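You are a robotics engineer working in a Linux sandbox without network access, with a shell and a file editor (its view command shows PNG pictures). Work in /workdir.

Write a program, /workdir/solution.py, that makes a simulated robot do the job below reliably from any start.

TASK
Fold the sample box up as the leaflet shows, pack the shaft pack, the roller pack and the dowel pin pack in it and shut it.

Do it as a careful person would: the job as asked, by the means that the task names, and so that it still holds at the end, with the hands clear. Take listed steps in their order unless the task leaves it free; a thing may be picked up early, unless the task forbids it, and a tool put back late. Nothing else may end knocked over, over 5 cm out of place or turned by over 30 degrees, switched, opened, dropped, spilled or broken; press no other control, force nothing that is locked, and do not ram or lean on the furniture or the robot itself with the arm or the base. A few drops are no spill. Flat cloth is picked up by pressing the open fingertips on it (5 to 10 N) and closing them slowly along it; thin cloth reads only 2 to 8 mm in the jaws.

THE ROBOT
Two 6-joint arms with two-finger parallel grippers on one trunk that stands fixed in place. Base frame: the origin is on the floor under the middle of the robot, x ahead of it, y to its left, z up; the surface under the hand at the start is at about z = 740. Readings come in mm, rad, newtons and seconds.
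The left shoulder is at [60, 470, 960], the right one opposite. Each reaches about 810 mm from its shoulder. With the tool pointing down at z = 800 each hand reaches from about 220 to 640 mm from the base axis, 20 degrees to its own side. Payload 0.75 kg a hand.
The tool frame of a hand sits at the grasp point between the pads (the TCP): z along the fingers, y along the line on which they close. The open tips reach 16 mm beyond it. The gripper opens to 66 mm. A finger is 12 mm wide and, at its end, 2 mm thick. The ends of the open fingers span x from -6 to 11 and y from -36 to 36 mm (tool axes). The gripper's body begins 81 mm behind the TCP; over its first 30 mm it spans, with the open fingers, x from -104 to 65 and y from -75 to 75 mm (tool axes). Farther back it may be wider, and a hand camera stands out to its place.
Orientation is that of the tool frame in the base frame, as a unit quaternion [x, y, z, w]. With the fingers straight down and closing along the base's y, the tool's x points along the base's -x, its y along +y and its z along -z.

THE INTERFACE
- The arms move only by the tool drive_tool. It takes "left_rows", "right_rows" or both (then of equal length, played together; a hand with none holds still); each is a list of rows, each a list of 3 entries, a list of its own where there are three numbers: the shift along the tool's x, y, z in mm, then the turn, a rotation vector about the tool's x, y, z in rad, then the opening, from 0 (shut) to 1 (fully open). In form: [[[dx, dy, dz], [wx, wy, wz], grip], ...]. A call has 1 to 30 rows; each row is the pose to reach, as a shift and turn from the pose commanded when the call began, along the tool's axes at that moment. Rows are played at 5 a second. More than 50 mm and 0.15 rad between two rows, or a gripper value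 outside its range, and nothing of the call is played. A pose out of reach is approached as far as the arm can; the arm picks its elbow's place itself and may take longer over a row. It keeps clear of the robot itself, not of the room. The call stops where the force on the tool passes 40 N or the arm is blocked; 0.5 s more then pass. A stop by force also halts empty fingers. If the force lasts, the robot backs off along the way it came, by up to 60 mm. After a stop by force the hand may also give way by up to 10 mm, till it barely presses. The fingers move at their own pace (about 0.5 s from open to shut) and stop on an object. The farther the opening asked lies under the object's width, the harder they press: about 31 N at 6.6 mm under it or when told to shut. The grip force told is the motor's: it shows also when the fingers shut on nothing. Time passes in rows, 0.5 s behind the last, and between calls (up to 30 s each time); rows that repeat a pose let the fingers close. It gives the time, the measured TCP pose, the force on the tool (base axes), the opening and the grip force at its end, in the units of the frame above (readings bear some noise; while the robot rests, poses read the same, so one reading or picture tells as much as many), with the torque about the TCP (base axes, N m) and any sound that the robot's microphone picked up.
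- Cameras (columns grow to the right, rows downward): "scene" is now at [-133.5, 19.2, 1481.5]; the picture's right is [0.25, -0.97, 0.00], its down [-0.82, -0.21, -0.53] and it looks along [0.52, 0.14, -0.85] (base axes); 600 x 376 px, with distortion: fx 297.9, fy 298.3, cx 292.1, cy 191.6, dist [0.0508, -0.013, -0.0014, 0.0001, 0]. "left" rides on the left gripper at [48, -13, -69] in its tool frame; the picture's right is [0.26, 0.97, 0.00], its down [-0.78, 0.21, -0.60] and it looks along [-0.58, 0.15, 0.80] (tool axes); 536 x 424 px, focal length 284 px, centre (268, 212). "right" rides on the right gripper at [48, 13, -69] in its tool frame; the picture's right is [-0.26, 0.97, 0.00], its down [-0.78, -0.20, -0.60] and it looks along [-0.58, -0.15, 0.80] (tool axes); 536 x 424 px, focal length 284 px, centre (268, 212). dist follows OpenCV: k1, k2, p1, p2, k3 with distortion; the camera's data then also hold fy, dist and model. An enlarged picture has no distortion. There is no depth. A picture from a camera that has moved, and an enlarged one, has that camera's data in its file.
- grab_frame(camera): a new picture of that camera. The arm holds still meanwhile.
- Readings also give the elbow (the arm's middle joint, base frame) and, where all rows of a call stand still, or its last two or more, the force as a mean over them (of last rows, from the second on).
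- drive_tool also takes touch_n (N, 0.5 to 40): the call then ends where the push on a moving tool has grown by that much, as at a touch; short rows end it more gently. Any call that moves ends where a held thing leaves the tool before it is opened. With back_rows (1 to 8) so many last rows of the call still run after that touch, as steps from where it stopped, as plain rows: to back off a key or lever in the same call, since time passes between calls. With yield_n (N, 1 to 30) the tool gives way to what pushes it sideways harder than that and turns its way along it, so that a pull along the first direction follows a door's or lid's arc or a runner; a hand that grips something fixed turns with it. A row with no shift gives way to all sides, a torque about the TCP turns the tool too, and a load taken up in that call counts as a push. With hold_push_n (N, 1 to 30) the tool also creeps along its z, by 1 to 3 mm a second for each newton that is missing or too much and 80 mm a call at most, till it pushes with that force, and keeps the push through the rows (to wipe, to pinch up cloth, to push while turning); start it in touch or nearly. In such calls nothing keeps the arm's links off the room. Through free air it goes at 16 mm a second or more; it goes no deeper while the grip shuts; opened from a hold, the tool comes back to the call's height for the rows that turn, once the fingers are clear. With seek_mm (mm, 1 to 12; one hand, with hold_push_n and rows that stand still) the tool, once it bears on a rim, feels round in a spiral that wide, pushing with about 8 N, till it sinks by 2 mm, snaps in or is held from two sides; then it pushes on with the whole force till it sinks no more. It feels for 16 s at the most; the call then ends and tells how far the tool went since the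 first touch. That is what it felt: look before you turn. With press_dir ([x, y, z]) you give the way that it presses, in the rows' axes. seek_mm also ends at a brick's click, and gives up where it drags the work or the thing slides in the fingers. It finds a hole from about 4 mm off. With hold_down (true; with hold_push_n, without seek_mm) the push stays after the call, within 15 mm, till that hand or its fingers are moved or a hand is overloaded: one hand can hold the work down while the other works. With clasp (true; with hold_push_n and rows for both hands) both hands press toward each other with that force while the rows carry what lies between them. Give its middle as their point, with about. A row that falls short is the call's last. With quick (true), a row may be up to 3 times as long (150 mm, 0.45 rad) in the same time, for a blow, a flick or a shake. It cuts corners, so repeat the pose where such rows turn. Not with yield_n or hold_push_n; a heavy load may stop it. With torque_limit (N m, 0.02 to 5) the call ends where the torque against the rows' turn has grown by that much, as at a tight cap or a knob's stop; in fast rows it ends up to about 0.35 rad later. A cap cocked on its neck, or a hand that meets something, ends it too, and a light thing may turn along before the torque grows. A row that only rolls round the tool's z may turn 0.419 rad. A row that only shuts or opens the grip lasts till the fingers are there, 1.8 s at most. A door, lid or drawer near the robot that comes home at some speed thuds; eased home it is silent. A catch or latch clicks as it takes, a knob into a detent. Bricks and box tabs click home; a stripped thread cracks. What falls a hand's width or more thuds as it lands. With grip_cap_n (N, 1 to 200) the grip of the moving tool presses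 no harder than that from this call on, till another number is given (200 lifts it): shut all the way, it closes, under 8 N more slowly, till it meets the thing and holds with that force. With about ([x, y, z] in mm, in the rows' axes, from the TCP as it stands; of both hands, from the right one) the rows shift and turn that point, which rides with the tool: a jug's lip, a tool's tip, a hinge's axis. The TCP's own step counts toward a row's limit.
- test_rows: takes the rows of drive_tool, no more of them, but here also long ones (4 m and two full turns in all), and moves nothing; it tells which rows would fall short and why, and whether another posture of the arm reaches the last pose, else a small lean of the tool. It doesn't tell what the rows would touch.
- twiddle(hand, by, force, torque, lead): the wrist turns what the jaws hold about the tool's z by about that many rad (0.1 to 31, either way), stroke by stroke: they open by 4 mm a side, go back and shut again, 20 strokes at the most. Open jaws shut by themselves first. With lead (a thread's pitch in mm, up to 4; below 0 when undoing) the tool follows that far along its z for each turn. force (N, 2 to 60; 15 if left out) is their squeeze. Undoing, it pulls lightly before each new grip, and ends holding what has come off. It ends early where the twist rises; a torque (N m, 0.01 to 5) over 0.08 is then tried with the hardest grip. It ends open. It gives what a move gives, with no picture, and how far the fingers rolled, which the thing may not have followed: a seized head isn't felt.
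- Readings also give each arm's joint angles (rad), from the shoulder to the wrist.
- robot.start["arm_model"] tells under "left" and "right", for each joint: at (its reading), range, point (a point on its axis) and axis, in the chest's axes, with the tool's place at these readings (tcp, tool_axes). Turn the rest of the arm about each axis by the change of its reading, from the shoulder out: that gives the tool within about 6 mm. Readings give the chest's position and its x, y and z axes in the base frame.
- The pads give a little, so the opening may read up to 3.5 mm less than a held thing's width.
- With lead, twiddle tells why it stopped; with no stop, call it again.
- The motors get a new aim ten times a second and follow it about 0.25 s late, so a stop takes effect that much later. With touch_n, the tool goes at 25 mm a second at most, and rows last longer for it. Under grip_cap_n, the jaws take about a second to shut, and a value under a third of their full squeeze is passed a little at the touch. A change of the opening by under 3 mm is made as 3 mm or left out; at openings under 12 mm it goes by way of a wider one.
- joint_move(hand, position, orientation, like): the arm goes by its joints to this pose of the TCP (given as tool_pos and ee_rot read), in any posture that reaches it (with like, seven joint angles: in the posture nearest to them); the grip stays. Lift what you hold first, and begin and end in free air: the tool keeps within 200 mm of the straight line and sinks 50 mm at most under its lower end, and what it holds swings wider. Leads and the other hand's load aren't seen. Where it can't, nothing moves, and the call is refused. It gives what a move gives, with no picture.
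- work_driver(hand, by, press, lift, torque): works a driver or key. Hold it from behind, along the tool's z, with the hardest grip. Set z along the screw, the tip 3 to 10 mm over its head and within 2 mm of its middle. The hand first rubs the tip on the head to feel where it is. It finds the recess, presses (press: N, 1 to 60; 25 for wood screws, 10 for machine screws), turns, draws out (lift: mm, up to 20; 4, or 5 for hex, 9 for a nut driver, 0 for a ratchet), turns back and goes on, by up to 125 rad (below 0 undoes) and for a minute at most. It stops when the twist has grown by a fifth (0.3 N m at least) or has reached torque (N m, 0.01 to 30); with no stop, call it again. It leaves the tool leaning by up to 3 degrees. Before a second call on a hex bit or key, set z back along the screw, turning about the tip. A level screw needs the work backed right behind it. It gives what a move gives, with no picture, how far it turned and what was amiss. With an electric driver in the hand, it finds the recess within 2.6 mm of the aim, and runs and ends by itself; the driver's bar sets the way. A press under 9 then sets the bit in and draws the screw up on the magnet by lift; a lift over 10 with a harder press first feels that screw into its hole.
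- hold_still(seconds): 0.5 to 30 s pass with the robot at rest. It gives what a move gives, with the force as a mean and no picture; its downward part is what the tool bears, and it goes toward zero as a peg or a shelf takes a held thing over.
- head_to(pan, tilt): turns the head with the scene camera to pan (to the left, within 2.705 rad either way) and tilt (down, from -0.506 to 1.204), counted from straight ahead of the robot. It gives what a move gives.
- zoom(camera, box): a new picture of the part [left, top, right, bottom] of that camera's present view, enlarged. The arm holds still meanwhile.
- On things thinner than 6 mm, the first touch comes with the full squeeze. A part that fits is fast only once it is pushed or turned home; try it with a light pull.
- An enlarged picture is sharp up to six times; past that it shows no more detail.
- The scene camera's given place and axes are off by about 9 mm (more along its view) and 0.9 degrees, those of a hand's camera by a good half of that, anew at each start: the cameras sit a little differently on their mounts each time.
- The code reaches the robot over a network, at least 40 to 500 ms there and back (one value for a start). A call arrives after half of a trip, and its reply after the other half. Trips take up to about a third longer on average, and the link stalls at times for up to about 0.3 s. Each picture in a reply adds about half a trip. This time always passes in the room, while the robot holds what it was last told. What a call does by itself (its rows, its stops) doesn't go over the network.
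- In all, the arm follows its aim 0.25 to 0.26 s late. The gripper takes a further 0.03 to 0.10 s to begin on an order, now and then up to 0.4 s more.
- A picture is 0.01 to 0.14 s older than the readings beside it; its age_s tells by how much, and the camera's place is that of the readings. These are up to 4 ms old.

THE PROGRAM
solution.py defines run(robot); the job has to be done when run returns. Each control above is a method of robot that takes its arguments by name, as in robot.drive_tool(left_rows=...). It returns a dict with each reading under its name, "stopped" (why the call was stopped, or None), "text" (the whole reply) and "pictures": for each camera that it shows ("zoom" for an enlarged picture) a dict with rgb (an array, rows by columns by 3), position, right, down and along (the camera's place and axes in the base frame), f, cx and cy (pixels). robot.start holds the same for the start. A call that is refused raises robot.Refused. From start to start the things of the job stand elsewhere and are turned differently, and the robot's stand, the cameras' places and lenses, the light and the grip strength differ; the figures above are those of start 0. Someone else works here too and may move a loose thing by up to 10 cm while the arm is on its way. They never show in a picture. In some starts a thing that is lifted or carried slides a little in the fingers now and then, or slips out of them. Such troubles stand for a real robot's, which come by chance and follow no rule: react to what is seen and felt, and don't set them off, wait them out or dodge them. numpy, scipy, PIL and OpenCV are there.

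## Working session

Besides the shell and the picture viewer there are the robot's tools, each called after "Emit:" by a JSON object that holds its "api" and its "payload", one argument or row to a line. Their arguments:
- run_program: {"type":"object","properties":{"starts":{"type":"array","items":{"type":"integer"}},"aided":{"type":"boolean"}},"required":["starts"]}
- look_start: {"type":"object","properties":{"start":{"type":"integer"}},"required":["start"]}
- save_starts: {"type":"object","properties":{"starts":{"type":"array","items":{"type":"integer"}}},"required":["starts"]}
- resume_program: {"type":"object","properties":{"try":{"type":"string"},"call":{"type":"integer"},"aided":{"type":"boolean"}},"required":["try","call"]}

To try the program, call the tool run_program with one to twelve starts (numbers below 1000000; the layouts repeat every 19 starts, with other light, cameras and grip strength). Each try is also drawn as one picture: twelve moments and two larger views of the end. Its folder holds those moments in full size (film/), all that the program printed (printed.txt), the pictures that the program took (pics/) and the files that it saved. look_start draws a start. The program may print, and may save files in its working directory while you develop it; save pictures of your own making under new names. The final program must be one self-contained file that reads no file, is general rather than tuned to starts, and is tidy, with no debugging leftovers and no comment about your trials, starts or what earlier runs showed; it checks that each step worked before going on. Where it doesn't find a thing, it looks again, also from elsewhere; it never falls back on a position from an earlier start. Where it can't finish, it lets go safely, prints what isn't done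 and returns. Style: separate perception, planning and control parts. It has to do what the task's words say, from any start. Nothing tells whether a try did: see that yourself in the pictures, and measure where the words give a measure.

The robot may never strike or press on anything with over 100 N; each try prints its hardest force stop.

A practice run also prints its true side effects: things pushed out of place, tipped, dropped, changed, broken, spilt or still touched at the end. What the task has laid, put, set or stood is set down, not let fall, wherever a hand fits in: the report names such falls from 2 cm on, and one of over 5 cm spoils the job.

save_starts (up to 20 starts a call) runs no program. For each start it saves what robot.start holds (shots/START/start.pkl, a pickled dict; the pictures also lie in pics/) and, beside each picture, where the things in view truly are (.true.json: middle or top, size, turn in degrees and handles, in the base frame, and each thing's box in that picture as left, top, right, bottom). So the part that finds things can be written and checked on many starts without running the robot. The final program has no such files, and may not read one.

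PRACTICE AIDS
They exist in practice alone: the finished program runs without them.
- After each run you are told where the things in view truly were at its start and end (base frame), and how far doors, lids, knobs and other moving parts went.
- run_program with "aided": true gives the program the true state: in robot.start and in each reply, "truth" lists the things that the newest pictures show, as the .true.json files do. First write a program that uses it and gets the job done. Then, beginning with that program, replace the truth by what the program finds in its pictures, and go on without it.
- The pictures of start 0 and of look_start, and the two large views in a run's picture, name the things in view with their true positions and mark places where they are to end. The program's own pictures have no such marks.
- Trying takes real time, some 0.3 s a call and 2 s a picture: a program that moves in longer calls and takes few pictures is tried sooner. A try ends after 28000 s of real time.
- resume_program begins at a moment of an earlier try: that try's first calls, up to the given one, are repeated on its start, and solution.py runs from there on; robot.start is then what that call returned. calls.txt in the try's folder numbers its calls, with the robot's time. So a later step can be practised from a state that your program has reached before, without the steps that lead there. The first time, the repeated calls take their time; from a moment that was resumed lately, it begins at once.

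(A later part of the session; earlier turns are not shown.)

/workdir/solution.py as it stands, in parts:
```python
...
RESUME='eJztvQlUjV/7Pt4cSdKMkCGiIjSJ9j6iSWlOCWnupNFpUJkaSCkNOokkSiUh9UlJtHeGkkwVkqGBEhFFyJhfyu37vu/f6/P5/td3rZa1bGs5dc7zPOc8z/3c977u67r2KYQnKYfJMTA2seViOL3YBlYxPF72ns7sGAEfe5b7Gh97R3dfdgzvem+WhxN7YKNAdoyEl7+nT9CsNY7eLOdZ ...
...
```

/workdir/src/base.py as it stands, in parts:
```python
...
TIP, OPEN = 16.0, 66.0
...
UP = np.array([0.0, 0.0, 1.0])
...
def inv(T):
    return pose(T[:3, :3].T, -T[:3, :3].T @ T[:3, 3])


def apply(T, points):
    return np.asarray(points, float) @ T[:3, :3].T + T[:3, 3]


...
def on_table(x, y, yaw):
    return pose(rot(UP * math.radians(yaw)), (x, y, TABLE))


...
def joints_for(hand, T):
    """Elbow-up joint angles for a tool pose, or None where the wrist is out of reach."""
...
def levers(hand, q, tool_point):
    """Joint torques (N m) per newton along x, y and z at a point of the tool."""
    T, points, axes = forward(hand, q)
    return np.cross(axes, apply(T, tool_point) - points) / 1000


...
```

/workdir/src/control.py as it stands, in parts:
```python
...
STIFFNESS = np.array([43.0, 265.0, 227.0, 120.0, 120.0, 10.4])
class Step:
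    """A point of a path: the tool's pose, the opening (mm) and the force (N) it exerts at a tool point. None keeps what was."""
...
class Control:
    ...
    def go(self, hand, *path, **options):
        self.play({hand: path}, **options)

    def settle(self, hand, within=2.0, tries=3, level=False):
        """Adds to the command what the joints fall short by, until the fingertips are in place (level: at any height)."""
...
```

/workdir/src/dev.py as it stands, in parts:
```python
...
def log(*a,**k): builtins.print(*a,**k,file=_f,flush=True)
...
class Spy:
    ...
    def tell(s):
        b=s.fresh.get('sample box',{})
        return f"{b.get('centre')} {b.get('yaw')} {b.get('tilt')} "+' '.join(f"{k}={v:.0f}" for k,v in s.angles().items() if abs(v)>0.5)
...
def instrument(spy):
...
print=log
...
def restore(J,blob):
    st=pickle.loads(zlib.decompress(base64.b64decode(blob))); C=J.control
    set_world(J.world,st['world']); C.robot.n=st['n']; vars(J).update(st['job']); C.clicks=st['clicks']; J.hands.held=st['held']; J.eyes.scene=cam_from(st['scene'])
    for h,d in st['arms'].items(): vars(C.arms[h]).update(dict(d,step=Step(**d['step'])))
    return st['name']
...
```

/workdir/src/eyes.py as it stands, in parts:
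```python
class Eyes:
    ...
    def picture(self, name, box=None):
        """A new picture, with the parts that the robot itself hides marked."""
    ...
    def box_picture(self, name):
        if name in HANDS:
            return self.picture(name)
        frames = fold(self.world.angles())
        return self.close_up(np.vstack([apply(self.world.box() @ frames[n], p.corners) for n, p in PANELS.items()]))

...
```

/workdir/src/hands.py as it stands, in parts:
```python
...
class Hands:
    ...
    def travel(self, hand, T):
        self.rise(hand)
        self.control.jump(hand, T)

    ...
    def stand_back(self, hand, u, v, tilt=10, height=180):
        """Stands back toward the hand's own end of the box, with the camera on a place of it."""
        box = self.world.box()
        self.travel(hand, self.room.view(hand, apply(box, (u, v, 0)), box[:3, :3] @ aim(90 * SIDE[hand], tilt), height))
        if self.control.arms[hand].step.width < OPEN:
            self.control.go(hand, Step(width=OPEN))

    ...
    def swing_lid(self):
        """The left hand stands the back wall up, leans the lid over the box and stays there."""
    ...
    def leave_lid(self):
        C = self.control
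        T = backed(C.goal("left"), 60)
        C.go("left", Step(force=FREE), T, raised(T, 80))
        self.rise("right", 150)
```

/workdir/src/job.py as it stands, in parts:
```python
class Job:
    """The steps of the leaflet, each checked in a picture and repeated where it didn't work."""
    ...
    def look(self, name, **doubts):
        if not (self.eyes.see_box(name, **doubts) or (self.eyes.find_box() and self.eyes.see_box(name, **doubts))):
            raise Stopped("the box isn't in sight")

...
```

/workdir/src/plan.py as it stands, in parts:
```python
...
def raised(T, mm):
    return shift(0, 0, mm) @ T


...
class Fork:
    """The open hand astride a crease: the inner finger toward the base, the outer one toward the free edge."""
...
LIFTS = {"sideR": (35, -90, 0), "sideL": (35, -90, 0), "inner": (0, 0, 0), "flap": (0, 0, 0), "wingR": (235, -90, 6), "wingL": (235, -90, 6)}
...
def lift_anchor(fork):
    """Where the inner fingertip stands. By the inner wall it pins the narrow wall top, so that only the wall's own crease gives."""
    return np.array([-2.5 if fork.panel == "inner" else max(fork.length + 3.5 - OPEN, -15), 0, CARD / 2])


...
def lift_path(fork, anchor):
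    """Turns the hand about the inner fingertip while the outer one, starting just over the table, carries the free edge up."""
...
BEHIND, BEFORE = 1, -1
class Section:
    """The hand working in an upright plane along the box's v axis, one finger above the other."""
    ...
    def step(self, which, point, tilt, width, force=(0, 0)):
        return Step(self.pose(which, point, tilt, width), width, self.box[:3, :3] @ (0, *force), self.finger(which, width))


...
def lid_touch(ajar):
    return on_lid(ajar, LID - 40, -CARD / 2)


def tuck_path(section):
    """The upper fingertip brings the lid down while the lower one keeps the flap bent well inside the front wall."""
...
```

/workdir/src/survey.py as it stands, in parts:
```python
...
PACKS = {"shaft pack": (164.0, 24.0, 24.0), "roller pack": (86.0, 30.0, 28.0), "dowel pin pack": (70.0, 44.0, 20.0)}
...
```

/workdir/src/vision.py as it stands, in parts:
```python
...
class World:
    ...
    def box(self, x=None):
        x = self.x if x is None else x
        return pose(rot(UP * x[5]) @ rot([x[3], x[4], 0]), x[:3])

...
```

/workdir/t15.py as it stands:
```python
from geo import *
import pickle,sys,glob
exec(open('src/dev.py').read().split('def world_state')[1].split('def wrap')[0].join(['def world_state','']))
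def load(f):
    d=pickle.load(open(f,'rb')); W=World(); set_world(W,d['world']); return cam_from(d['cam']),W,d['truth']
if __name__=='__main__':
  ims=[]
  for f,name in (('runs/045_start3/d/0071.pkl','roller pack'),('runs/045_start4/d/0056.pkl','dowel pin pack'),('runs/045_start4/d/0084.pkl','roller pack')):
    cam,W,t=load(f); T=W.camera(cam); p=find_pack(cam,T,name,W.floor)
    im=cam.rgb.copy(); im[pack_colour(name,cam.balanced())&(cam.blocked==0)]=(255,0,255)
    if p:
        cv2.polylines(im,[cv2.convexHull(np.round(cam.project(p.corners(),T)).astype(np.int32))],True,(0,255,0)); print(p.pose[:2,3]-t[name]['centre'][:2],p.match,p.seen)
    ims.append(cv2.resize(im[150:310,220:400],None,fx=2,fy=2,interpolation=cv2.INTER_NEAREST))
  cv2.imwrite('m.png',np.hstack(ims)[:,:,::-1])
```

```bash
cd /workdir && python3 - <<'E'
from geo import *
import pickle
s=pickle.load(open('shots/3/start.pkl','rb'))
print([j['range'] for j in s['arm_model']['left']['joints']] if 'joints' in s['arm_model']['left'] else s['arm_model']['left'].keys())
fork=Fork(on_table(398,175,-12.4),'wingR',*LIFTS['wingR'])
for st in lift_path(fork,lift_anchor(fork)):
    q=joints_for('left',st.pose); print(np.round(q,2),np.round(q+levers('left',q,st.at)@st.force/STIFFNESS,2))
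E
python3 - <<'E'
import pickle,numpy as np
R=pickle.load(open('/tmp/fit_new.pkl','rb'))
L=sorted((r['fit'][0],f[9:],r['hand'],round(r['fit'][1]),round(r['fit'][2])) for f,r in R.items() if r['fit'])
for l in L[:32]: print(round(l[0],2),*l[1:])
for f,r in R.items():
    for k,(a,s,t) in r['ang'].items():
        if abs(a-t)>8 and 'ear' not in k and r['fit']: print(f[9:],r['hand'],k,round(a),round(s,1),round(t))
E
```

```text
dict_keys(['at', 'range', 'point', 'axis', 'slides', 'tcp', 'tool_axes'])
[ 0.1  0.8  1.3  0.1  1.1 -1.7] [ 0.1  0.9  1.4  0.1  1.1 -1.7]
[ 0.1  0.8  1.3  0.1  1.1 -1.7] [ 0.1  0.9  1.4  0.1  1.1 -1.7]
[ 0.1  0.7  1.5  0.1  0.8 -1.8] [ 0.1  0.8  1.5  0.1  0.8 -1.8]
[ 0.1  0.7  1.6  0.2  0.6 -1.8] [ 0.1  0.7  1.7  0.2  0.7 -1.8]
[ 0.1  0.6  1.8  0.3  0.4 -1.9] [ 0.1  0.7  1.8  0.3  0.4 -1.9]
[ 0.1  0.6  1.9  0.7  0.2 -2.3] [ 0.1  0.6  2.   0.7  0.2 -2.3]
[0.1 0.5 2.  1.8 0.2 2.8] [0.1 0.6 2.1 1.8 0.2 2.8]
0.52 start5/d/0774.pkl None 103 20
0.52 start5/d/0767.pkl None 104 25
0.52 start5/d/0769.pkl None 103 26
0.52 start5/d/0776.pkl None 105 19
0.63 start5/d/0268.pkl left 111 4
0.64 start0/d/0242.pkl left 84 5
0.66 start10/d/0349.pkl right 96 110
0.66 start5/d/0237.pkl left 88 4
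0.71 start3/d/0375.pkl None 199 2
0.73 start3/d/0233.pkl left 114 2
0.74 start3/d/0222.pkl left 91 16
0.74 start0/d/0201.pkl left 88 15
0.74 start5/d/0278.pkl left 112 3
0.75 start0/d/0252.pkl left 117 2
0.76 start5/d/0698.pkl None 213 5
0.78 start10/d/0192.pkl left 118 1
0.78 start0/d/0234.pkl left 106 1
0.79 start3/d/0245.pkl left 129 3
0.79 start5/d/0288.pkl left 127 3
0.79 start0/d/0262.pkl left 122 1
0.79 start0/d/0418.pkl left 120 3
0.79 start5/d/0361.pkl right 110 3
0.79 start10/d/0252.pkl right 100 1
0.79 start5/d/0178.pkl left 106 12
0.8 start10/d/0322.pkl right 91 2
0.8 start3/d/0149.pkl left 111 11
0.8 start0/d/0214.pkl left 109 11
0.8 start0/d/0398.pkl left 123 4
0.8 start5/d/0350.pkl right 139 3
0.8 start0/d/0385.pkl left 119 4
0.8 start5/d/0296.pkl right 139 9
0.8 start10/d/0131.pkl left 107 9
start10/d/0291.pkl None top 48 5.3 29
start10/d/0291.pkl None inner 63 5.4 80
start10/d/0292.pkl right front 44 0.6 52
start10/d/0349.pkl right inner 75 20.0 86
start10/d/0352.pkl right top 21 6.5 34
start10/d/0352.pkl right inner 100 6.5 86
start10/d/0393.pkl right top 39 11.8 80
start10/d/0393.pkl right front 60 2.7 90
start10/d/0393.pkl right inner 77 12.1 99
start10/d/0498.pkl None wingL 101 4.8 90
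start10/d/0511.pkl None wingL 98 4.8 90
```

```bash
cd /workdir && ./lg 49 10 "checkpoint fold_ears" 70
```

```text
== checkpoint fold_ears call 232 t=365.1
> lift_edge inner 7 #232 t=365
 #241 t=383 lift right s=0.78 n=81 z=1 [403.9 15.5 -2. ] err=[-4.1 -3.5 0. ] inner=11/13
> curl_front #241 t=383
 #252 t=400 fold_front right s=0.71 n=53 z=0 [404. 15.6 -1.9] err=[-4. -3.4 0.1] front=22~9 top=2~4 inner=11~5/15
 #253 t=400 fold_front scene s=0.93 n=204 z=2 [403.7 15.9 -1.9] err=[-4.3 -3.1 0.1] front=21 top=3~3 inner=12~3/15
> fold_knee #253 t=400
 #262 t=418 fold_front right s=0.91 n=43 z=0 [404.1 16. -1.8] err=[-3.9 -3. -0.8] front=10~6 top=6~8/10 inner=80~12/85
 #263 t=418 fold_front scene s=0.91 n=151 z=1 [404.1 16.1 -1.7] err=[-3.9 -2.9 -0.7] front=8 top=6~8/10 inner=80~12/85
> roll_front #263 t=418
 -> True
> seat_front #272 t=436
 #289 t=463 fold_front right NOFIT [404.1 16.1 -1.7] err=[29.1 7.1 -5.7] front=52~8 top=40~15/29 inner=75~20/80 wingL=0
 #291 t=463 find_box scene s=0.88 n=154 z=7 [373. 7.3 4.3] err=[-2. -1.7 0.3] front=47/52 top=40~11/29 inner=73~12/80 wingL=0
 #292 t=463 fold_front right s=0.95 n=60 z=1 [373.1 7.3 4.3] err=[-1.9 -1.7 0.3] front=48/52 top=46~10/29 inner=66~10/80 wingL=0
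 MENDED {'top': (29.1, 2), 'inner': (80.1, 2)}
 #293 t=463 fold_front scene s=0.89 n=158 z=4 [372.9 7.4 4.3] err=[-2.1 -1.6 0.3] front=48/52 top=30~2 inner=81~2 wingL=0
 stand [404.4 3.2 3. ] ['front'] 12
> drag [ 404.4 3.2 740. -177. 0. ] #293 t=463
 EXTRA 298 ['stopped in row 7 (right hand): the force on the tool passed its limit at 40 N (the readings are from after the stop); the commanded pose is now the measured 
 #303 t=479 bring scene s=0.85 n=175 z=7 [386.9 5. 2.4] err=[-2.1 -2. -0.6] front=48/52 top=30 inner=81~2 wingL=0
 #304 t=479 bring right s=0.92 n=75 z=8 [386.4 5.5 2.3] err=[-2.6 -1.5 -0.7] front=49/52 top=30 inner=81 wingL=0
> drag [ 404.4 3.2 740. -177. 0. ] #304 t=479
 EXTRA 311 ['stopped in row 2 (right hand): the force on the tool passed its limit at 40 N (the readings are from after the stop); the commanded pose is now the measured 
 #316 t=494 bring scene s=0.88 n=170 z=3 [402.2 -1.1 1.5] err=[-2.8 -2.1 -0.5] front=49/52 top=30 inner=81 wingL=0
 #317 t=494 bring right s=0.92 n=55 z=2 [402. -0.9 1.5] err=[-3. -1.9 -0.5] front=49/52 top=30 inner=81 wingL=0
> hold base back #317 t=494
 #322 t=501 hold right s=0.91 n=41 z=0 [401.8 -0.4 1.5] err=[-3.2 -1.4 -0.5] front=49/52 top=30 inner=81
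> roll_front #322 t=501
 EXTRA 328 ['stopped in row 2 (right hand): the force on the tool passed its limit at 40 N (the readings are from after the stop); the commanded pose is now the measured 
 -> True
> seat_front #332 t=521
 #349 t=548 fold_front right NOFIT [401.8 -0.4 1.5] err=[ -4.2 -64.4 -1.5] front=52~8 top=40~15/34 inner=75~20/86 wingL=0
 #351 t=548 find_box scene s=0.90 n=164 z=20 [400.8 61.3 1.8] err=[-5.2 -2.7 -1.2] front=21 top=39~10/34 inner=76~10/86 wingL=0
 #352 t=548 fold_front right s=0.89 n=74 z=8 [401.6 61.6 1.9] err=[-4.4 -2.4 -1.1] front=19 top=43~9/34 inner=74~10/86 wingL=0
 #353 t=548 fold_front scene s=0.91 n=162 z=4 [401.5 61.5 1.9] err=[-4.5 -2.5 -1.1] front=19 top=44~8/34 inner=73~9/86 wingL=0
 MENDED {'inner': (85.6, 2)}
 stand [404.8 3.6 2.4] ['front'] 12
> drag [ 404.8 3.6 740. -177.6 0. ] #353 t=548
 #361 t=561 bring scene s=0.92 n=197 z=6 [406.5 0.8 1.1] err=[-4.5 -2.2 -0.9] front=20/16 top=34~2 inner=85~2
 #362 t=561 bring right s=0.90 n=50 z=4 [406.1 1. 1.1] err=[-4.9 -2. -0.9] front=20/16 top=34~2 inner=85~2
> hold base back #362 t=561
 #367 t=568 hold right s=0.92 n=48 z=2 [405. 2. 1.] err=[-6. -1. -1.] front=19/16 top=34~2 inner=85~2
> roll_front #367 t=568
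 -> True
> seat_front #374 t=583
 EXTRA 386 [('heard', 'click, click')]
 #393 t=613 fold_front right s=0.90 n=47 z=0 [404.9 2. 1. ] err=[-6.1 -1. -1. ] front=52~8/90 top=40~12/80 inner=74~13/99 wingL=0
 MENDED {'top': (80.0, 2), 'front': (89.6, 2), 'inner': (99.1, 2)}
 #394 t=613 fold_front scene s=0.86 n=130 z=3 [405.9 0.6 1.1] err=[-5.1 -2.4 -0.9] front=90~2 top=80~2 inner=99~2 wingL=0
== checkpoint fold_front call 394 t=613.2
> hold tray #394 t=613
 #399 t=620 hold left s=0.80 n=81 z=2 [406.3 0.4 1.2] err=[-4.7 -2.6 -0.8] front=90~2 top=80~2 inner=99~2
> lift_edge flap 7 #399 t=620
 #409 t=639 lift left s=0.76 n=81 z=3 [406.5 1.6 1.2] err=[-4.5 -1.4 -0.8] front=90~2 top=80~2 inner=99~2 flap=20
> raise_back #409 t=639
 #419 t=662 raise_back left s=0.68 n=24 z=0 [406.3 0.3 1.5] err=[-4.7 -2.7 -0.5] front=90~2 top=80~2 inner=99~2 back=21~2 flap=20~8
 #420 t=662 raise_back scene s=0.91 n=138 z=2 [406.5 0.6 1.3] err=[-4.5 -2.4 -0.7] front=90~2 top=80~2 inner=99~2 back=22 lid=-3 flap=19
== checkpoint raise_back call 420 t=662.4
> hold back wall #423 t=668
 #428 t=676 hold left s=0.97 n=40 z=1 [407.8 0.8 1.3] err=[-3.2 -9.2 -0.7] base=22~4 front=90~2 top=80~2 inner=99~2 back=0/23 flap=19
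> lift_edge wingR 7 #428 t=676
 #440 t=695 lift left s=0.96 n=40 z=1 [408. 0.9 1.3] err=[-3. -9.1 -0.7] base=22~4 front=90~2 top=80~2 inner=99~2 back=0/23 flap=19 wingR=19~3
> push_over wingR 166.6 #440 t=695
 #452 t=714 bend left s=0.94 n=17 z=1 [408. 1.2 1.3] err=[-3. -8.8 -0.7] base=22~4 front=90~2 top=80~2 inner=99~2 back=0/23 flap=19 wingR=91~2/94
> lift_edge wingL 7 #452 t=714
 #462 t=730 lift left s=0.97 n=47 z=0 [407.3 0.5 1.3] err=[-3.7 -9.5 -0.7] base=22~4 front=90~2 top=80~2 inner=99~2 back=0/23 flap=19 wingR=91~2/94 wingL=5~3/0
> lift_edge wingL 7 #462 t=730
 #474 t=748 lift left s=0.97 n=47 z=0 [406.8 0.5 1.3] err=[-4.2 -9.5 -0.7] base=22~4 front=90~2 top=80~2 inner=99~2 back=0/23 flap=19 wingR=91~2/94 wingL=5~3/0
> lift_edge wingL 9 #474 t=748
```

```bash
cd /workdir && for s in 10 0 5; do echo start $s; grep "seat_front\|heard" runs/049_start$s/log.txt | sed -E 's/ +/ /g; s/seat_front://' | cut -c1-100; done
```

```text
start 10
> seat_front #272 t=436
 .277 1759 l tip=[-73.6 -73.7 67.8] d=[-1.6 0.7 -0.2] f=[ 0.5 -0.7 0.4] w=0.0
 .278 1760 l tip=[-71.8 -75. 68.1] d=[ 0.2 -0.6 0.1] f=[ 1.2 -1.8 -0.9] w=0.0
 .279 1761 l tip=[-75.7 -65.2 38.6] d=[ -3.7 9.2 -18.4] f=[-1.1 1.6 0.1] w=0.0
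 .280 1764 l tip=[-75.7 -65.1 38.6] d=[ -3.7 9.3 -18.4] f=[ -1.3 2. -12. ] w=0.0
 .281 1764 l tip=[-75.6 -65. 38.6] d=[ -3.6 9.4 -18.5] f=[ -1.5 2.4 -19.7] w=0.0
 .282 1766 r tip=[ 47. -80.1 13. ] d=[-3. -0.1 -0.5] f=[0.7 0.3 0.9] w=65.5
 .283 1767 l tip=[-71.7 13.2 74.2] d=[0.3 2.6 0.1] f=[ 0.1 -0.7 0.8] w=0.0
 .287 1769 r tip=[ 52.5 -81.3 105.3] d=[ 2.5 -1.3 0.3] f=[ 0.2 0.8 -2.2] w=65.5
> seat_front #332 t=521
 .337 1759 l tip=[-72.4 -71.1 67.7] d=[-0.4 1.3 -0.3] f=[-0.9 1.8 3.3] w=0.0
 .338 1760 l tip=[-71.1 -72.3 68.5] d=[0.9 0.1 0.5] f=[ 0.5 -1.3 0.6] w=0.0
 .339 1761 l tip=[-75.9 -60.6 31.7] d=[ -3.9 11.8 -25.3] f=[-0.4 0.3 2.3] w=0.0
 .340 1764 l tip=[-78.6 -52.1 13.8] d=[ -6.6 20.3 -43.2] f=[-0.7 0.9 -0.8] w=0.0
 .341 1764 l tip=[-81.2 -47.4 6.7] d=[ -9.2 25. -50.3] f=[-0.3 0. -3.4] w=0.0
 .342 1766 r tip=[ 48.4 -72.2 27. ] d=[-1.6 7.8 13.5] f=[-0.9 -2.4 -4.9] w=65.8
 .343 1767 l tip=[-73.1 13.6 72.6] d=[-1.1 1. -1.5] f=[ 0.7 -1.2 -0.7] w=0.0
 .347 1769 r tip=[ 48.4 -71.3 120.1] d=[-1.6 8.7 15.1] f=[ 1.7 0.1 -10.5] w=65.8
> seat_front #374 t=583
 .379 1759 l tip=[-74.6 -73.6 68.5] d=[-2.6 2.9 0.5] f=[0. 0.2 2.7] w=0.0
 .380 1760 l tip=[-70.9 -76.6 68.4] d=[ 1.1 -0.1 0.4] f=[ 0.5 -1.1 1.7] w=0.0
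 .381 1760 l tip=[-70.8 -77. 68.2] d=[ 1.2 -0.5 0.2] f=[ 0.4 -1. 1.1] w=0.0
 .382 1760 l tip=[-70.8 -77.4 68.4] d=[ 1.2 -0.9 0.3] f=[ 1.1 -2.3 -0.1] w=0.0
 .383 1761 l tip=[-71.8 -74.5 56.4] d=[ 0.2 2. -0.6] f=[-0.8 1.5 -9.9] w=0.0
 .384 1764 l tip=[-71.7 -74.2 55.7] d=[ 0.3 2.3 -1.3] f=[ -1.1 2.5 -22.4] w=0.0
 .385 1764 l tip=[-71.7 -73.8 55.3] d=[ 0.3 2.7 -1.8] f=[ -1.4 2.8 -28.7] w=0.0
 EXTRA 386 [('heard', 'click, click')]
 .386 1766 r tip=[ 49.8 -82.5 12.4] d=[-0.2 -2.5 -1.1] f=[-0.9 -0.7 2.4] w=65.8
 .387 1767 l tip=[-72. 9.3 74.6] d=[0. 0.8 0.6] f=[ 1. -2. 0.9] w=0.0
 .391 1769 r tip=[ 49.9 -82. 103.8] d=[-0.1 -2. -1.2] f=[-3.9 -3.5 5.8] w=65.8
start 0
> seat_front #359 t=544
 .364 1759 l tip=[-72.8 -73.1 67.2] d=[-0.8 2.7 -0.9] f=[-0.7 1.4 3.5] w=0.0
 .365 1760 l tip=[-71.9 -76.8 68.8] d=[ 0.1 -1.1 0.8] f=[-0.1 0.4 1.9] w=0.0
 .366 1760 l tip=[-71.9 -77. 67.1] d=[ 0.1 -1.2 -0.9] f=[-1.5 3.1 4.3] w=0.0
 .367 1760 l tip=[-72.2 -75.3 66.6] d=[-0.2 0.4 -1.4] f=[-0.6 1.3 3. ] w=0.0
 .368 1761 l tip=[-71.4 -74.7 58. ] d=[0.6 1. 1. ] f=[ -0.1 -0.1 -12. ] w=0.0
 .369 1764 l tip=[-71.6 -73.8 56.2] d=[ 0.4 2. -0.9] f=[ -0.8 1.5 -22.9] w=0.0
 EXTRA 370 [('heard', 'click, click')]
 .370 1764 l tip=[-75. -66.2 38.8] d=[ -3. 9.5 -18.3] f=[ -0.1 0.1 -22.2] w=0.0
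 .371 1766 r tip=[ 45.3 -77.7 13.2] d=[-4.7 2.3 -0.3] f=[-1.2 -1.9 3.3] w=24.1
 .372 1767 l tip=[-72.7 10.2 70. ] d=[-0.7 1. -4. ] f=[-0.6 1.1 2.9] w=0.0
 .376 1769 r tip=[ 53.1 -80.1 105.7] d=[ 3.1 -0.1 0.7] f=[ 2.3 2.4 -5.4] w=24.1
start 5
> seat_front #381 t=639
 .386 1759 l tip=[-74.9 -73.3 67.3] d=[-2.9 2.6 -0.7] f=[-0.3 2.2 4.5] w=0.0
 .387 1760 l tip=[-70.5 -75.8 67.5] d=[ 1.5 0.2 -0.6] f=[-0.3 1.2 3.8] w=0.0
 .388 1760 l tip=[-72.7 -76.9 67.6] d=[-0.7 -0.9 -0.4] f=[ 0.1 -0.1 1.7] w=0.0
 .389 1760 l tip=[-72. -78.1 69.5] d=[ 0. -2.1 1.5] f=[ 1.3 -4.2 -1.4] w=0.0
 .390 1761 l tip=[-72.4 -77.4 61.8] d=[-0.4 -1.4 4.8] f=[ 0.5 -0.9 -15.7] w=0.0
 EXTRA 391 [('heard', 'click, click')]
 .391 1764 l tip=[-72.8 -76.8 60.3] d=[-0.8 -0.8 3.3] f=[ 0.1 0.4 -26.1] w=0.0
 .392 1766 r tip=[ 49.5 -81. 13.6] d=[-0.5 -1. 0.1] f=[ 0.4 0.5 -0.3] w=24.0
 .393 1767 l tip=[-71.5 10.5 73.9] d=[ 0.5 1.5 -0.1] f=[ 0.9 -3.1 -1.2] w=0.0
 .397 1769 r tip=[ 51.1 -80.9 107. ] d=[ 1.1 -0.9 2. ] f=[ 2.7 2. -4.6] w=24.0
```

```bash
cd /workdir && W=190 ./lg 49 5 "checkpoint fold_lid" 50 | grep -v "^ #.* pack right" | sed -E 's/ err=\[[^]]*\]//' ; for s in 5 0 10; do echo $s; grep "tuck_flap" runs/049_start$s/log.txt | sed -E 's/ +/ /g; s/tuck_flap://' | cut -c1-100 | head -9; done
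```

```text
== checkpoint fold_lid call 606 t=1026.4
> press_front #606 t=1026
> take_pack [ 524.4 -274.9 765.1 -1. 0. ] [ 524.4 -274.9 765.1 -1. 0. ] 66.0 24.0 76 #617 t=1043
 -> True
> put_pack [426.6 -55.6 768.1 6.5 0. ] 24.0 76 #624 t=1056
> take_pack [431. -55.9 768.1 6. 0. ] [431. -55.9 768.1 6. 0. ] 66.0 24.0 5 #641 t=1080
 -> True
> put_pack [426.3 -55.2 768.1 6.5 0. ] 24.0 5 #649 t=1093
> take_pack [ 383.5 -279.6 766.6 -1.1 0. ] [ 383.5 -279.6 766.6 -1.1 0. ] 66.0 30.0 76 #661 t=1109
 -> True
> put_pack [ 398.2 -118.5 769.6 96.5 0. ] 30.0 76 #666 t=1119
 #677 roller pack scene [ 398.7 -121.9 743. 97.4] m=0.90 seen=1.00 h=28.0 z=757.0
 #681 roller pack scene [ 398.4 -122. 743. 96.1] m=0.90 seen=1.00 h=28.0 z=757.0
 #685 roller pack scene [ 397.6 -122.1 743. 99. ] m=0.90 seen=1.00 h=28.0 z=757.0
 #689 roller pack scene [ 399. -121.9 743. 97. ] m=0.95 seen=1.00 h=28.0 z=757.0
 #693 roller pack scene [ 399.1 -121.8 743. 96.9] m=0.95 seen=1.00 h=28.0 z=757.0
Trying again, since the roller pack isn't in sight.
 #698 t=1166 start_over scene s=0.73 n=73 z=1 [ 432.7 -102.2 6.6] F back=26 flap=65~5/62 wingR=93 wingL=93~3
 #699 shaft pack scene [421.6 -56.8 743. 5.5] m=0.92 seen=0.83 h=24.0 z=755.0
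 #699 roller pack scene [ 399.1 -121.6 743. 97.1] m=0.95 seen=1.00 h=28.0 z=757.0
 #699 dowel pin pack scene [ 277.9 -286.2 740. 179.1] m=0.96 seen=1.00 h=20.0 z=750.0
> press_front #699 t=1166
> take_pack [429.7 -55.1 768.1 5.9 0. ] [429.7 -55.1 768.1 5.9 0. ] 66.0 24.0 5 #710 t=1184
 -> True
> put_pack [426.5 -55.1 768.1 6.5 0. ] 24.0 5 #717 t=1196
> take_pack [ 279. -285.8 763.6 0.2 0. ] [ 279. -285.8 763.6 0.2 0. ] 66.0 44.0 76 #730 t=1213
 -> True
> put_pack [ 462.9 -111. 766.6 96.4 0. ] 44.0 76 #735 t=1223
== checkpoint pack call 745 t=1239.9
 #748 t=1243 shut right s=0.86 n=30 z=0 [ 431.6 -100.3 6.4] F/76 back=26 flap=66~5 wingR=93 wingL=93~3
> swing_lid #748 t=1243
5
> tuck_flap #754 t=1259
 .756 1841 r tip=[ -1.6 -49.7 123.4] d=[-1.6 -0.7 2.8] f=[-0.1 -0.2 -0.3] w=66.0
 .757 1842 r tip=[ -2.6 -51. 116.2] d=[-2.6 -2. -4.4] f=[ 0.1 -0. 0.5] w=66.0
 .758 1842 r tip=[ -0.8 -49.2 118.6] d=[-0.8 -0.1 -2. ] f=[ 0.4 0.2 -1. ] w=66.0
 .759 1842 r tip=[ 1. -48.1 120.7] d=[1. 0.9 0.1] f=[ 0.4 0.1 -1. ] w=66.0
 .760 1843 r tip=[ 1.5 -49.1 68.7] d=[ 1.5 -3.6 0.9] f=[ 0.6 0.1 -5.7] w=33.8
 .761 1844 r tip=[ 2.2 -62.5 73.1] d=[ 2.2 -0.1 5.2] f=[-1.4 -0.8 -1.9] w=65.8
 .762 1845 r tip=[ 2.2 -60.4 68.5] d=[2.2 2.8 9.5] f=[ 1.2 0.8 -7. ] w=65.8
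0
> tuck_flap #665 t=1010
 .667 1841 r tip=[ 0.5 -48.9 122.2] d=[0.5 0.1 1.6] f=[ 0.1 0.1 -1.5] w=65.9
 .668 1842 r tip=[ 0.2 -49.8 119.5] d=[ 0.2 -0.8 -1.1] f=[-0.5 -0.6 -0.4] w=65.9
 .669 1842 r tip=[ -0.3 -49.4 119.5] d=[-0.3 -0.4 -1. ] f=[-0.5 -0.6 0.1] w=65.9
 .670 1842 r tip=[ -0.3 -49.4 119.5] d=[-0.3 -0.4 -1. ] f=[-0.6 -0.7 0.4] w=65.9
 .671 1843 r tip=[ 1.5 -49.4 69.5] d=[ 1.5 -4. 1.7] f=[ 1.2 3.3 -2. ] w=32.8
 .672 1844 r tip=[ -0.8 -60.7 71.4] d=[-0.8 1.7 3.4] f=[ 1.1 1. -3.7] w=65.9
 .673 1845 r tip=[ -0.9 -62.6 61.2] d=[-0.9 0.6 2.2] f=[ 1.1 1.1 -3.2] w=65.9
 .674 1848 r tip=[ -1.7 -64.4 47.9] d=[-1.7 -0.9 -0.1] f=[ 0. -0.2 -1.5] w=65.9
10
> tuck_flap #708 t=1094
 .710 1841 r tip=[ -0.1 -49.5 122.8] d=[-0.1 -0.4 2.2] f=[ 1.3 1.4 -3.4] w=66.1
 .711 1842 r tip=[ -0.4 -49. 119.9] d=[-0.4 0. -0.7] f=[ 0.5 0.6 -1. ] w=66.1
 .712 1843 r tip=[ 1.1 -49.5 67.6] d=[ 1.1 -4.1 -0.2] f=[-1.6 0.6 1.9] w=33.6
 .713 1844 r tip=[ -1.3 -61.6 69.7] d=[-1.3 0.8 1.8] f=[-0.9 -1.4 0.4] w=66.1
 .714 1845 r tip=[ -0.8 -62.3 60.6] d=[-0.8 0.9 1.7] f=[ 1.2 1.2 -2.3] w=66.1
 .715 1848 r tip=[ -1.2 -63.4 47.3] d=[-1.2 0.1 -0.7] f=[-0.4 -0.7 -0.7] w=66.1
 .716 1849 r tip=[ -3.2 -65.7 43.5] d=[-3.2 -2.2 -4.6] f=[-0.5 -0.6 -4.1] w=66.1
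```

```bash
cd /workdir && for s in 5 0 10; do W=150 ./lg 49 $s "checkpoint pack" 8; grep "swing_lid" runs/049_start$s/log.txt | sed -E 's/ +/ /g' | cut -c1-110 | sed -n 3,4p; done; ls runs/049_start5/d | tail -14 | tr '\n' ' '; python3 - <<'E'
import pickle,cv2,numpy as np
ims=[pickle.load(open(f'runs/049_start5/d/{n}.pkl','rb'))['cam']['rgb'] for n in ('0754','0767')]
cv2.imwrite('m.png',np.hstack(ims)[:,:,::-1])
E
```

```text
== checkpoint pack call 745 t=1239.9
 #748 t=1243 shut right s=0.86 n=30 z=0 [ 431.6 -100.3 6.4] err=[ 1.6 -4.3 -0.6] F/76 back=26 flap=66~5 wingR=93 wingL=93~3
> swing_lid #748 t=1243
 #754 t=1259 shut scene s=0.84 n=46 z=2 [ 432.1 -102.5 6.8] err=[ 2.1 -5.5 -0.2] F/76 back=90~2 lid=51~2 flap=63~2 wingR=93 wingL=93~3
> tuck_flap #754 t=1259
 EXTRA 760 ['stopped in row 20 (right hand): the held thing left the tool; the commanded pose is now the measured one']
 -> False
> leave_lid #762 t=1276
 .752 swing_lid:1831 l tip=[-2. 71.2 76.5] d=[-2. -1.6 3.1] f=[-0.4 -1.8 -0.7] w=66.0
 .753 swing_lid:1832 l tip=[ 1.2 58.1 67.6] d=[ 1.2 -0.7 3.1] f=[ 0.5 -3.1 -2.7] w=66.0
== checkpoint pack call 656 t=991.8
 #659 t=995 shut right s=0.84 n=29 z=0 [359.3 -43.9 2.6] err=[-4.7 4.1 -0.4] F/76 back=27 flap=61/64 wingR=90 wingL=93~3
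> swing_lid #659 t=995
 #665 t=1010 shut scene s=0.82 n=41 z=1 [360.2 -46.2 2.6] err=[-3.8 1.8 -0.4] F/76 back=90~2 lid=52~2 flap=62 wingR=90 wingL=93~3
> tuck_flap #665 t=1010
 -> True
> leave_lid #675 t=1027
 #680 t=1035 shut scene s=0.80 n=24 z=0 [359.7 -46.2 2.6] err=[-4.3 1.8 -0.4] F back=89~3 lid=90~3 flap=88~3 wingR=90 wingL=93~3
 .663 swing_lid:1831 l tip=[-0.6 71.8 75.3] d=[-0.6 -1. 1.9] f=[-0.7 -1.5 0.8] w=65.9
 .664 swing_lid:1832 l tip=[ 1.4 58.9 66. ] d=[1.4 0.1 1.5] f=[-1.2 -0.3 0.3] w=65.9
== checkpoint pack call 699 t=1075.4
 #702 t=1079 shut right s=0.74 n=33 z=0 [372. -55.1 1.1] err=[-5. -1.1 -0.9] front=89 top=80~2 inner=99~2 back=27 lid=-2 flap=61 wingR=92 wingL=89
> swing_lid #702 t=1079
 #708 t=1094 shut scene s=0.83 n=42 z=0 [372.3 -56. 1.3] err=[-4.7 -2. -0.7] front=89 top=80~2 inner=99~2 back=90 lid=54~2 flap=61 wingR=92 wingL=89
 MENDED {'earBR': (90.1, 2)}
> tuck_flap #708 t=1094
 -> True
> leave_lid #716 t=1109
 .706 swing_lid:1831 l tip=[-1.7 70.9 76.2] d=[-1.7 -1.9 2.8] f=[ 0.6 -3.3 -0.8] w=66.1
 .707 swing_lid:1832 l tip=[ 0.1 58.7 64.3] d=[ 0.1 -0.2 -0.2] f=[-2.8 2.4 1.8] w=65.8
fit0592.jpg fit0601.jpg fit0615.jpg fit0639.jpg fit0659.jpg fit0698.jpg fit0708.jpg fit0728.jpg fit0748.jpg fit0754.jpg fit0767.jpg fit0769.jpg fit0774.jpg fit0776.jpg 
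```

View /workdir/m.png

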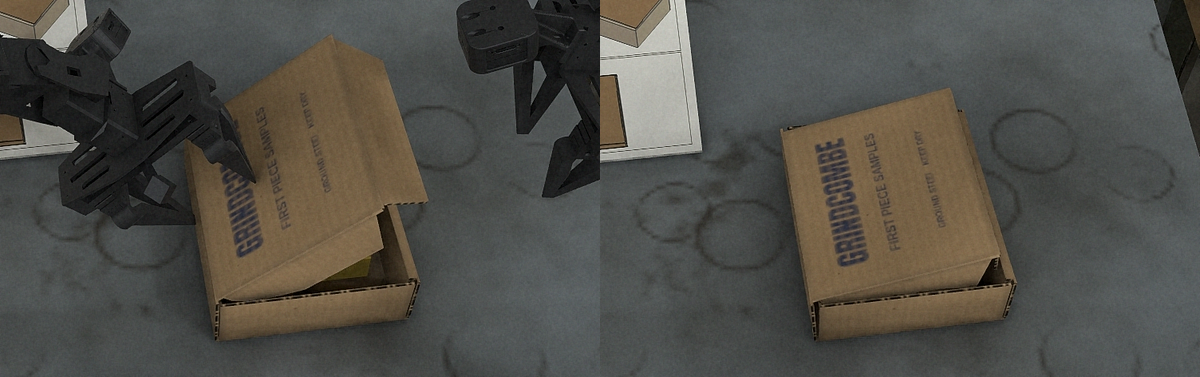

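```bash
cd /workdir && python3 - <<'E'
from t15 import *
for s,ns in ((5,range(728,756)),(0,range(640,666)),(10,range(690,709))):
  for n in ns:
    f=f'runs/049_start{s}/d/{n:04d}.pkl'
    if glob.glob(f):
        t=pickle.load(open(f,'rb'))['truth']; b=t.get('sample box')
        if b:
            B=on_table(*b['centre'][:2],b['yaw'])
            print(s,n,b['centre'],b['yaw'],*[(k[:2],np.round(apply(inv(B),t[k]['centre']),1).tolist(),(t[k]['yaw']-b['yaw']+45)%90-45) for k in PACKS if k in t],{k[:9]:v['now'] for k,v in t.items() if 'wing' in k or 'side' in k and 'now' in v})
print(t['shaft pack'] if 'shaft pack' in t else t.keys())
E
```

```text
5 728 [430.0, -96.0, 741.0] 7.0 ('sh', [-3.3, 46.8, 15.0], 0.0) ('ro', [-36.2, -15.7, 17.0], 0.0) ('do', [-176.5, -165.7, 10.0], -7.0) {'left side': 88.8, 'right sid': 88.8, 'left lid ': 93.9, 'right lid': 95.3}
5 730 [430.0, -96.0, 741.0] 7.0 ('sh', [-3.3, 46.8, 15.0], 0.0) ('ro', [-36.2, -15.7, 17.0], 0.0) ('do', [-176.5, -165.7, 10.0], -7.0) {'left side': 88.8, 'left lid ': 93.9, 'right sid': 88.8}
5 745 [430.0, -96.0, 741.0] 7.0 ('sh', [-3.3, 46.8, 15.0], 0.0) ('ro', [-36.2, -15.7, 17.0], 0.0) ('do', [28.2, -16.6, 13.0], 0.0) {'right sid': 88.8, 'left side': 88.8, 'right lid': 95.2, 'left lid ': 93.8}
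5 748 [430.0, -96.0, 741.0] 7.0 ('sh', [-3.3, 46.8, 15.0], 0.0) ('ro', [-36.2, -15.7, 17.0], 0.0) ('do', [28.2, -16.6, 13.0], 0.0) {'left side': 88.8, 'right sid': 88.8, 'left lid ': 93.8, 'right lid': 95.2}
5 754 [430.0, -97.0, 741.0] 7.0 ('sh', [-3.2, 47.7, 15.0], 0.0) ('ro', [-36.1, -14.7, 17.0], 0.0) ('do', [28.3, -15.6, 13.0], 0.0) {'right lid': 95.2, 'left lid ': 93.8, 'right sid': 88.8, 'left side': 88.7}
0 656 [364.0, -48.0, 741.0] 3.0 ('sh', [-1.5, 47.1, 15.0], 0.0) ('ro', [-33.8, -14.3, 17.0], 0.0) ('do', [30.4, -11.6, 13.0], 0.0) {'right sid': 88.7, 'left side': 88.6, 'right lid': 92.0}
0 659 [364.0, -48.0, 741.0] 3.0 ('sh', [-1.5, 47.1, 15.0], 0.0) ('ro', [-33.8, -14.3, 17.0], 0.0) ('do', [30.4, -11.6, 13.0], 0.0) {'left side': 88.6, 'right sid': 88.7, 'left lid ': 91.9}
0 665 [364.0, -48.0, 741.0] 3.0 ('sh', [-1.5, 47.1, 15.0], 0.0) ('ro', [-33.8, -14.3, 17.0], 0.0) ('do', [30.4, -11.6, 13.0], 0.0) {'right lid': 92.0, 'left lid ': 91.9, 'right sid': 88.7, 'left side': 88.6}
10 699 [377.0, -54.0, 741.0] 2.0 ('sh', [-3.4, 46.1, 15.0], 0.0) ('ro', [-36.6, -15.7, 17.0], 0.0) ('do', [30.6, -13.1, 13.0], 0.0) {'right sid': 88.8, 'left side': 88.8, 'right lid': 93.5, 'left lid ': 89.5}
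10 702 [377.0, -54.0, 741.0] 2.0 ('sh', [-3.4, 46.1, 15.0], 0.0) ('ro', [-36.6, -15.7, 17.0], 0.0) ('do', [30.6, -13.1, 13.0], 0.0) {'left side': 88.8, 'right sid': 88.8, 'left lid ': 89.5}
10 708 [377.0, -54.0, 741.0] 2.0 ('sh', [-2.4, 46.1, 15.0], 0.0) ('ro', [-36.6, -15.7, 17.0], 0.0) ('do', [30.6, -13.1, 13.0], 0.0) {'left lid ': 89.5, 'right lid': 93.4, 'left side': 88.8, 'right sid': 88.8}
{'name': 'shaft pack', 'centre': [373.0, -8.0, 755.0], 'size': [164.0, 24.0, 24.0], 'yaw': 2.0, 'tilt': 0, 'foot_top_z': [743.0, 767.0]}
```

```bash
cd /workdir && cat > exp_shut.py <<'E'
def run(robot):
    spy=Spy(robot); instrument(spy); J=Job(spy); restore(J,RESUME); C=J.control; W=J.world
    def peek(tag):
        J.eyes.box_picture('scene'); a=spy.tell(); J.eyes.picture('right'); log('  peek',tag,a,'|',spy.tell())
    J.hands.stand_back("right", 0, -60); J.look("right"); J.hands.swing_lid(); J.look("scene")
    section=Section(W.box(),BEFORE); path=tuck_path(section)
    J.hands.travel("right", raised(path[0].pose, 55))
    C.go("right", Step(raised(path[0].pose, 20), OPEN), path[0]); C.settle("right", 1.0)
    C.go("right", *path[1:6], step=6, spin=0.06); peek('20')
    C.go("right", path[6], step=6, spin=0.06); peek('14')
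    C.go("right", path[7], step=6, spin=0.06); peek('9')
    C.go("right", section.step(1, lid_touch(9), 12, 52), section.step(1, lid_touch(9), 10, OPEN), hold=1); peek('open')
    C.go("right", section.step(1, lid_touch(5), 12, OPEN), step=4, hold=1); peek('5')
    for f in (4,8,12):
        C.go("right", Step(force=-f*UP), hold=1); peek(f'f{f}')
    J.hands.leave_lid(); peek('left')
E
./mk exp_shut.py 49 pack 5
```

```text
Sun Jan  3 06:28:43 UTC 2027
resume runs/049_start5 call 745
```

Emit:
{"api": "resume_program", "payload": {
  "try": "049_start5",
  "call": 745,
  "aided": true
}}

```text
start 5: the program ran to its end; ended at 1293 s after 42 calls; force stops 0; side effects: none; picture: runs/055_start5/film.png
truly, at the start (base frame, mm): sample box middle [344.0, 237.0, 741.0], turned 10.0 degrees; shaft pack middle [411.0, -79.0, 752.0], turned -54.0 degrees; sample box inside top [343.0, 239.0, 743.0], turned 10.0 degrees; roller pack middle [259.0, -85.0, 754.0], turned -133.0 degrees; dowel pin pack middle [251.0, -273.0, 750.0], turned -162.0 degrees; sample box inner wall middle [372.0, 72.0, 741.0], turned to -0.0 degrees (shut 90.0, open 0.0); sample box wall top middle [367.0, 101.0, 741.0], turned to -0.0 degrees (shut 90.0, open 0.0); sample box front wall middle [362.0, 130.0, 741.0], turned to -0.0 degrees (shut 90.0, open 0.0); sample box left front ear middle [240.0, 110.0, 741.0], turned to -0.0 degrees (shut 90.0, open 0.0); sample box left side middle [222.0, 216.0, 741.0], turned to 0.0 degrees (shut 90.0, open 0.0); sample box right front ear middle [483.0, 152.0, 741.0], turned to -0.0 degrees (shut 90.0, open 0.0); sample box right side middle [465.0, 258.0, 741.0], turned to 0.0 degrees (shut 90.0, open 0.0); sample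 box back wall middle [325.0, 344.0, 741.0], turned to -0.0 degrees (shut 90.0, open 0.0); sample box left back ear middle [204.0, 322.0, 741.0], turned to 0.0 degrees (shut 90.0, open 0.0); leaflet middle [606.0, 296.0, 873.0], turned -83.0 degrees; sample box right back ear middle [447.0, 364.0, 741.0], turned to 0.0 degrees (shut 90.0, open 0.0)
truly, at the end (base frame, mm): sample box middle [430.0, -97.0, 741.0], turned 7.0 degrees; shaft pack middle [421.0, -50.0, 755.0], turned -173.0 degrees; sample box inside top [430.0, -95.0, 743.0], turned 7.0 degrees; sample box wall top middle [440.0, -175.0, 795.0], turned to 76.4 degrees (shut 90.0, open 0.0); sample box lid flap middle [439.0, -166.0, 772.0], turned to 87.2 degrees (shut 90.0, open 0.0); sample box lid middle [429.0, -90.0, 794.0], turned to 92.6 degrees (shut 90.0, open 0.0); sample box inner wall middle [439.0, -171.0, 770.0], turned to 102.6 degrees (shut 90.0, open 0.0); sample box front wall middle [440.0, -178.0, 768.0], turned to 89.6 degrees (shut 90.0, open 0.0); sample box left front ear middle [373.0, -183.0, 768.0], turned to 89.6 degrees (shut 90.0, open 0.0); sample box right front ear middle [507.0, -166.0, 768.0], turned to 89.6 degrees (shut 90.0, open 0.0); sample box back wall middle [420.0, -15.0, 768.0], turned to 87.6 degrees (shut 90.0, open 0.0); sample box left lid wing middle [340.0, -104.0, 774.0], turned to 93.8 degrees (shut 90.0, open 0.0); sample box right lid wing middle [519.0, -82.0, 774.0], turned to 95.2 degrees (shut 90.0, open 0.0); sample box left side middle [334.0, -109.0, 768.0], turned to 89.4 degrees (shut 90.0, open 0.0); sample box right side middle [526.0, -85.0, 768.0], turned to 89.4 degrees (shut 90.0, open 0.0); sample box left back ear middle [353.0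, -27.0, 768.0], turned to 89.5 degrees (shut 90.0, open 0.0)
truly, parts that move: sample box inner wall turns from 90 (shut) to 0 (open) degrees: -0 at the start, -0 to 154.9 on the way, 102.6 at the end; sample box wall top turns from 90 (shut) to 0 (open) degrees: -0 at the start, -0.1 to 80.4 on the way, 76.4 at the end; sample box front wall turns from 90 (shut) to 0 (open) degrees: -0 at the start, -0.1 to 90.6 on the way, 89.6 at the end; sample box left front ear turns from 90 (shut) to 0 (open) degrees: -0 at the start, -71.6 to 165.9 on the way, 89.6 at the end; sample box left side turns from 90 (shut) to 0 (open) degrees: 0 at the start, 0 to 159.5 on the way, 89.4 at the end; sample box right front ear turns from 90 (shut) to 0 (open) degrees: -0 at the start, -76.1 to 159.5 on the way, 89.6 at the end; sample box right side turns from 90 (shut) to 0 (open) degrees: 0 at the start, 0 to 160.4 on the way, 89.4 at the end; sample box back wall turns from 90 (shut) to 0 (open) degrees: -0 at the start, -0.6 to 90.5 on the way, 87.6 at the end
```

```bash
cd /workdir && grep "run:\|peek\|EXTRA" runs/055_start5/log.txt | sed -E 's/ +/ /g; s/ (side|ear[BF])[LR]=[-0-9~\/]+//g; s/\|.*//; s/ (front|top|inner)=[0-9]+//g' | cut -c1-130 | tail -22; ls runs/055_start5/d | tr '\n' ' '
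```

```text
 #754 t=1259 run:2271 scene s=0.84 n=139 z=12 [ 434.4 -102.7 6.5] err=[ 4.4 -5.7 -0.5]/76 back=84/90 lid=60/52 flap=54/62 wingR=93
 .756 run:2274 r tip=[ -1.5 -50.2 122.9] d=[-1.5 -1.1 2.3] f=[ 2.2 1.4 -3.6] w=66.0
 .757 run:2274 r tip=[ -0.7 -49.1 118.6] d=[-0.7 -0.1 -2. ] f=[-0. 0.1 0.5] w=66.0
 .758 run:2274 r tip=[ -2. -49.5 118.5] d=[-2. -0.5 -2.1] f=[-0.2 -0.2 0.6] w=66.0
 .759 run:2274 r tip=[ -1.9 -49.1 119.5] d=[-1.9 -0.1 -1.1] f=[0.5 0.1 0.4] w=66.0
 .760 run:2275 r tip=[ 1.9 -44. 84.8] d=[ 1.9 -4.5 -0.9] f=[-0.7 1.2 3.6] w=35.0
 peek 20 [430.0, -97.0, 741.0] 7.0 0 flap=119 back=89 lid=73 wingR=95 
 .763 run:2276 r tip=[ 1.6 -46. 73.7] d=[ 1.6 -3.1 0.6] f=[-2. 0.4 1.3] w=35.3
 peek 14 [430.0, -97.0, 741.0] 7.0 0 flap=117 back=89 lid=77 wingR=95 
 .766 run:2277 r tip=[ 1.6 -49.2 68.7] d=[ 1.6 -3.7 0.9] f=[ 1. 2.4 -1.8] w=33.6
 peek 9 [430.0, -97.0, 741.0] 7.0 0 flap=113 back=90 lid=81 wingR=95 
 .769 run:2278 r tip=[ -1.2 -60.3 69.7] d=[-1.2 2.1 1.7] f=[ 0.3 -0.2 -2.4] w=66.0
 peek open [430.0, -97.0, 741.0] 7.0 0 flap=96 back=90 lid=80 wingL=94 
 .772 run:2279 r tip=[ -1.4 -62.4 59.3] d=[-1.4 0.9 0.3] f=[ 0.2 0. -1.1] w=66.0
 peek 5 [430.0, -97.0, 741.0] 7.0 0 flap=94 back=90 lid=85 wingL=94 
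 .775 run:2281 r tip=[ -2.9 -64.2 55.5] d=[-2.9 -1. -3.5] f=[-1.2 -0.9 -0.6] w=66.0
 peek f4 [430.0, -97.0, 741.0] 7.0 0 flap=93 back=90 lid=86 wingL=94 
 .778 run:2281 r tip=[ -5.8 -66.4 50.4] d=[-5.8 -3.2 -8.6] f=[-1. -0.7 -0.3] w=66.0
 peek f8 [430.0, -97.0, 741.0] 7.0 0 flap=91 back=90 lid=89 wingL=94 
 .781 run:2281 r tip=[ -8.7 -68.3 46.4] d=[ -8.7 -5.1 -12.6] f=[-0.6 -0.5 -1.4] w=66.0
 peek f12 [430.0, -97.0, 741.0] 7.0 0 flap=89 back=90 lid=91 wingL=94 
 peek left [430.0, -97.0, 741.0] 7.0 0 flap=87 lid=93 back=88 wingL=94 wingR=95 
0748.pkl 0754.pkl 0761.pkl 0762.pkl 0764.pkl 0765.pkl 0767.pkl 0768.pkl 0770.pkl 0771.pkl 0773.pkl 0774.pkl 0776.pkl 0777.pkl 0779.pkl 0780.pkl 0782.pkl 0783.pkl 0786.pkl 0787.pkl fit0748.jpg fit0754.jpg 
```

```bash
cd /workdir && python3 - <<'E'
import glob,re
for f in sorted(glob.glob('runs/04[5-9]*/log.txt')+glob.glob('runs/05*/log.txt')):
    L=open(f).read().split('\n')
    for i,l in enumerate(L):
        if 'EXTRA' in l and ('left the tool' in l or 'passed its' in l):
            h=re.search(r'\((\w)\w+ hand',l)[1]
            nx=[x for x in L[i+1:i+7] if re.match(r'   \.\d+ \S+ '+h,x)][:3]
            print(f[5:16],'left' if 'left the' in l else 'force',*[re.sub(r' +',' ',x.split()[0]+x.split()[1][:4]+' z='+re.search(r'tip=\[.*?(\S+) *\]',x)[1]+' '+re.search(r'd=(\[.*?\])',x)[1]) for x in nx])
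E
```

```text
045_start13 force .81take z=14.4 [0. 0. 0.] .81take z=14.4 [0. 0. 0.]
045_start13 force .81take z=14.4 [0. 0. 0.] .81take z=14.4 [0. 0. 0.]
045_start4/ force .92take z=20.7 [0. 0. 0.] .92take z=20.7 [0. 0. 0.]
045_start4/ force .92take z=20.7 [0. 0. 0.] .92take z=20.7 [0. 0. 0.]
045_start8/ force .104take z=14. [0. 0. 0.] .104take z=14. [0. 0. 0.]
045_start8/ force .104take z=14. [0. 0. 0.] .104take z=14. [0. 0. 0.]
048_start3/ force .401drag z=25.8 [ 7.6 -0.2 20.6] .401drag z=25.8 [ 7.6 -0.2 20.6] .402drag z=18.3 [ 28.7 -37.6 13.1]
049_start10 force .299drag z=8.5 [ 3.9 -4.5 3.2] .299drag z=8.5 [ 3.9 -4.5 3.2] .300drag z=7.9 [2.2 0.2 2.7]
049_start10 force .312drag z=7.5 [ 2.2 -3.7 2.2] .312drag z=7.5 [ 2.2 -3.7 2.2] .313drag z=7.1 [-0.9 -0.5 1.8]
049_start10 force .329roll z=29.4 [ 7. -3.8 5.4] .329roll z=29.4 [ 7. -3.8 5.4] .330roll z=55. [ 0.4 24.7 35.3]
049_start10 force .558take z=25.5 [ 5.3 1.5 16.4] .558take z=25.5 [ 5.3 1.5 16.4] .559take z=25.4 [ 8.7 -8.9 16.2]
049_start5/ left .760tuck z=68.7 [ 1.5 -3.6 0.9] .761tuck z=73.1 [ 2.2 -0.1 5.2] .762tuck z=68.5 [2.2 2.8 9.5]
```

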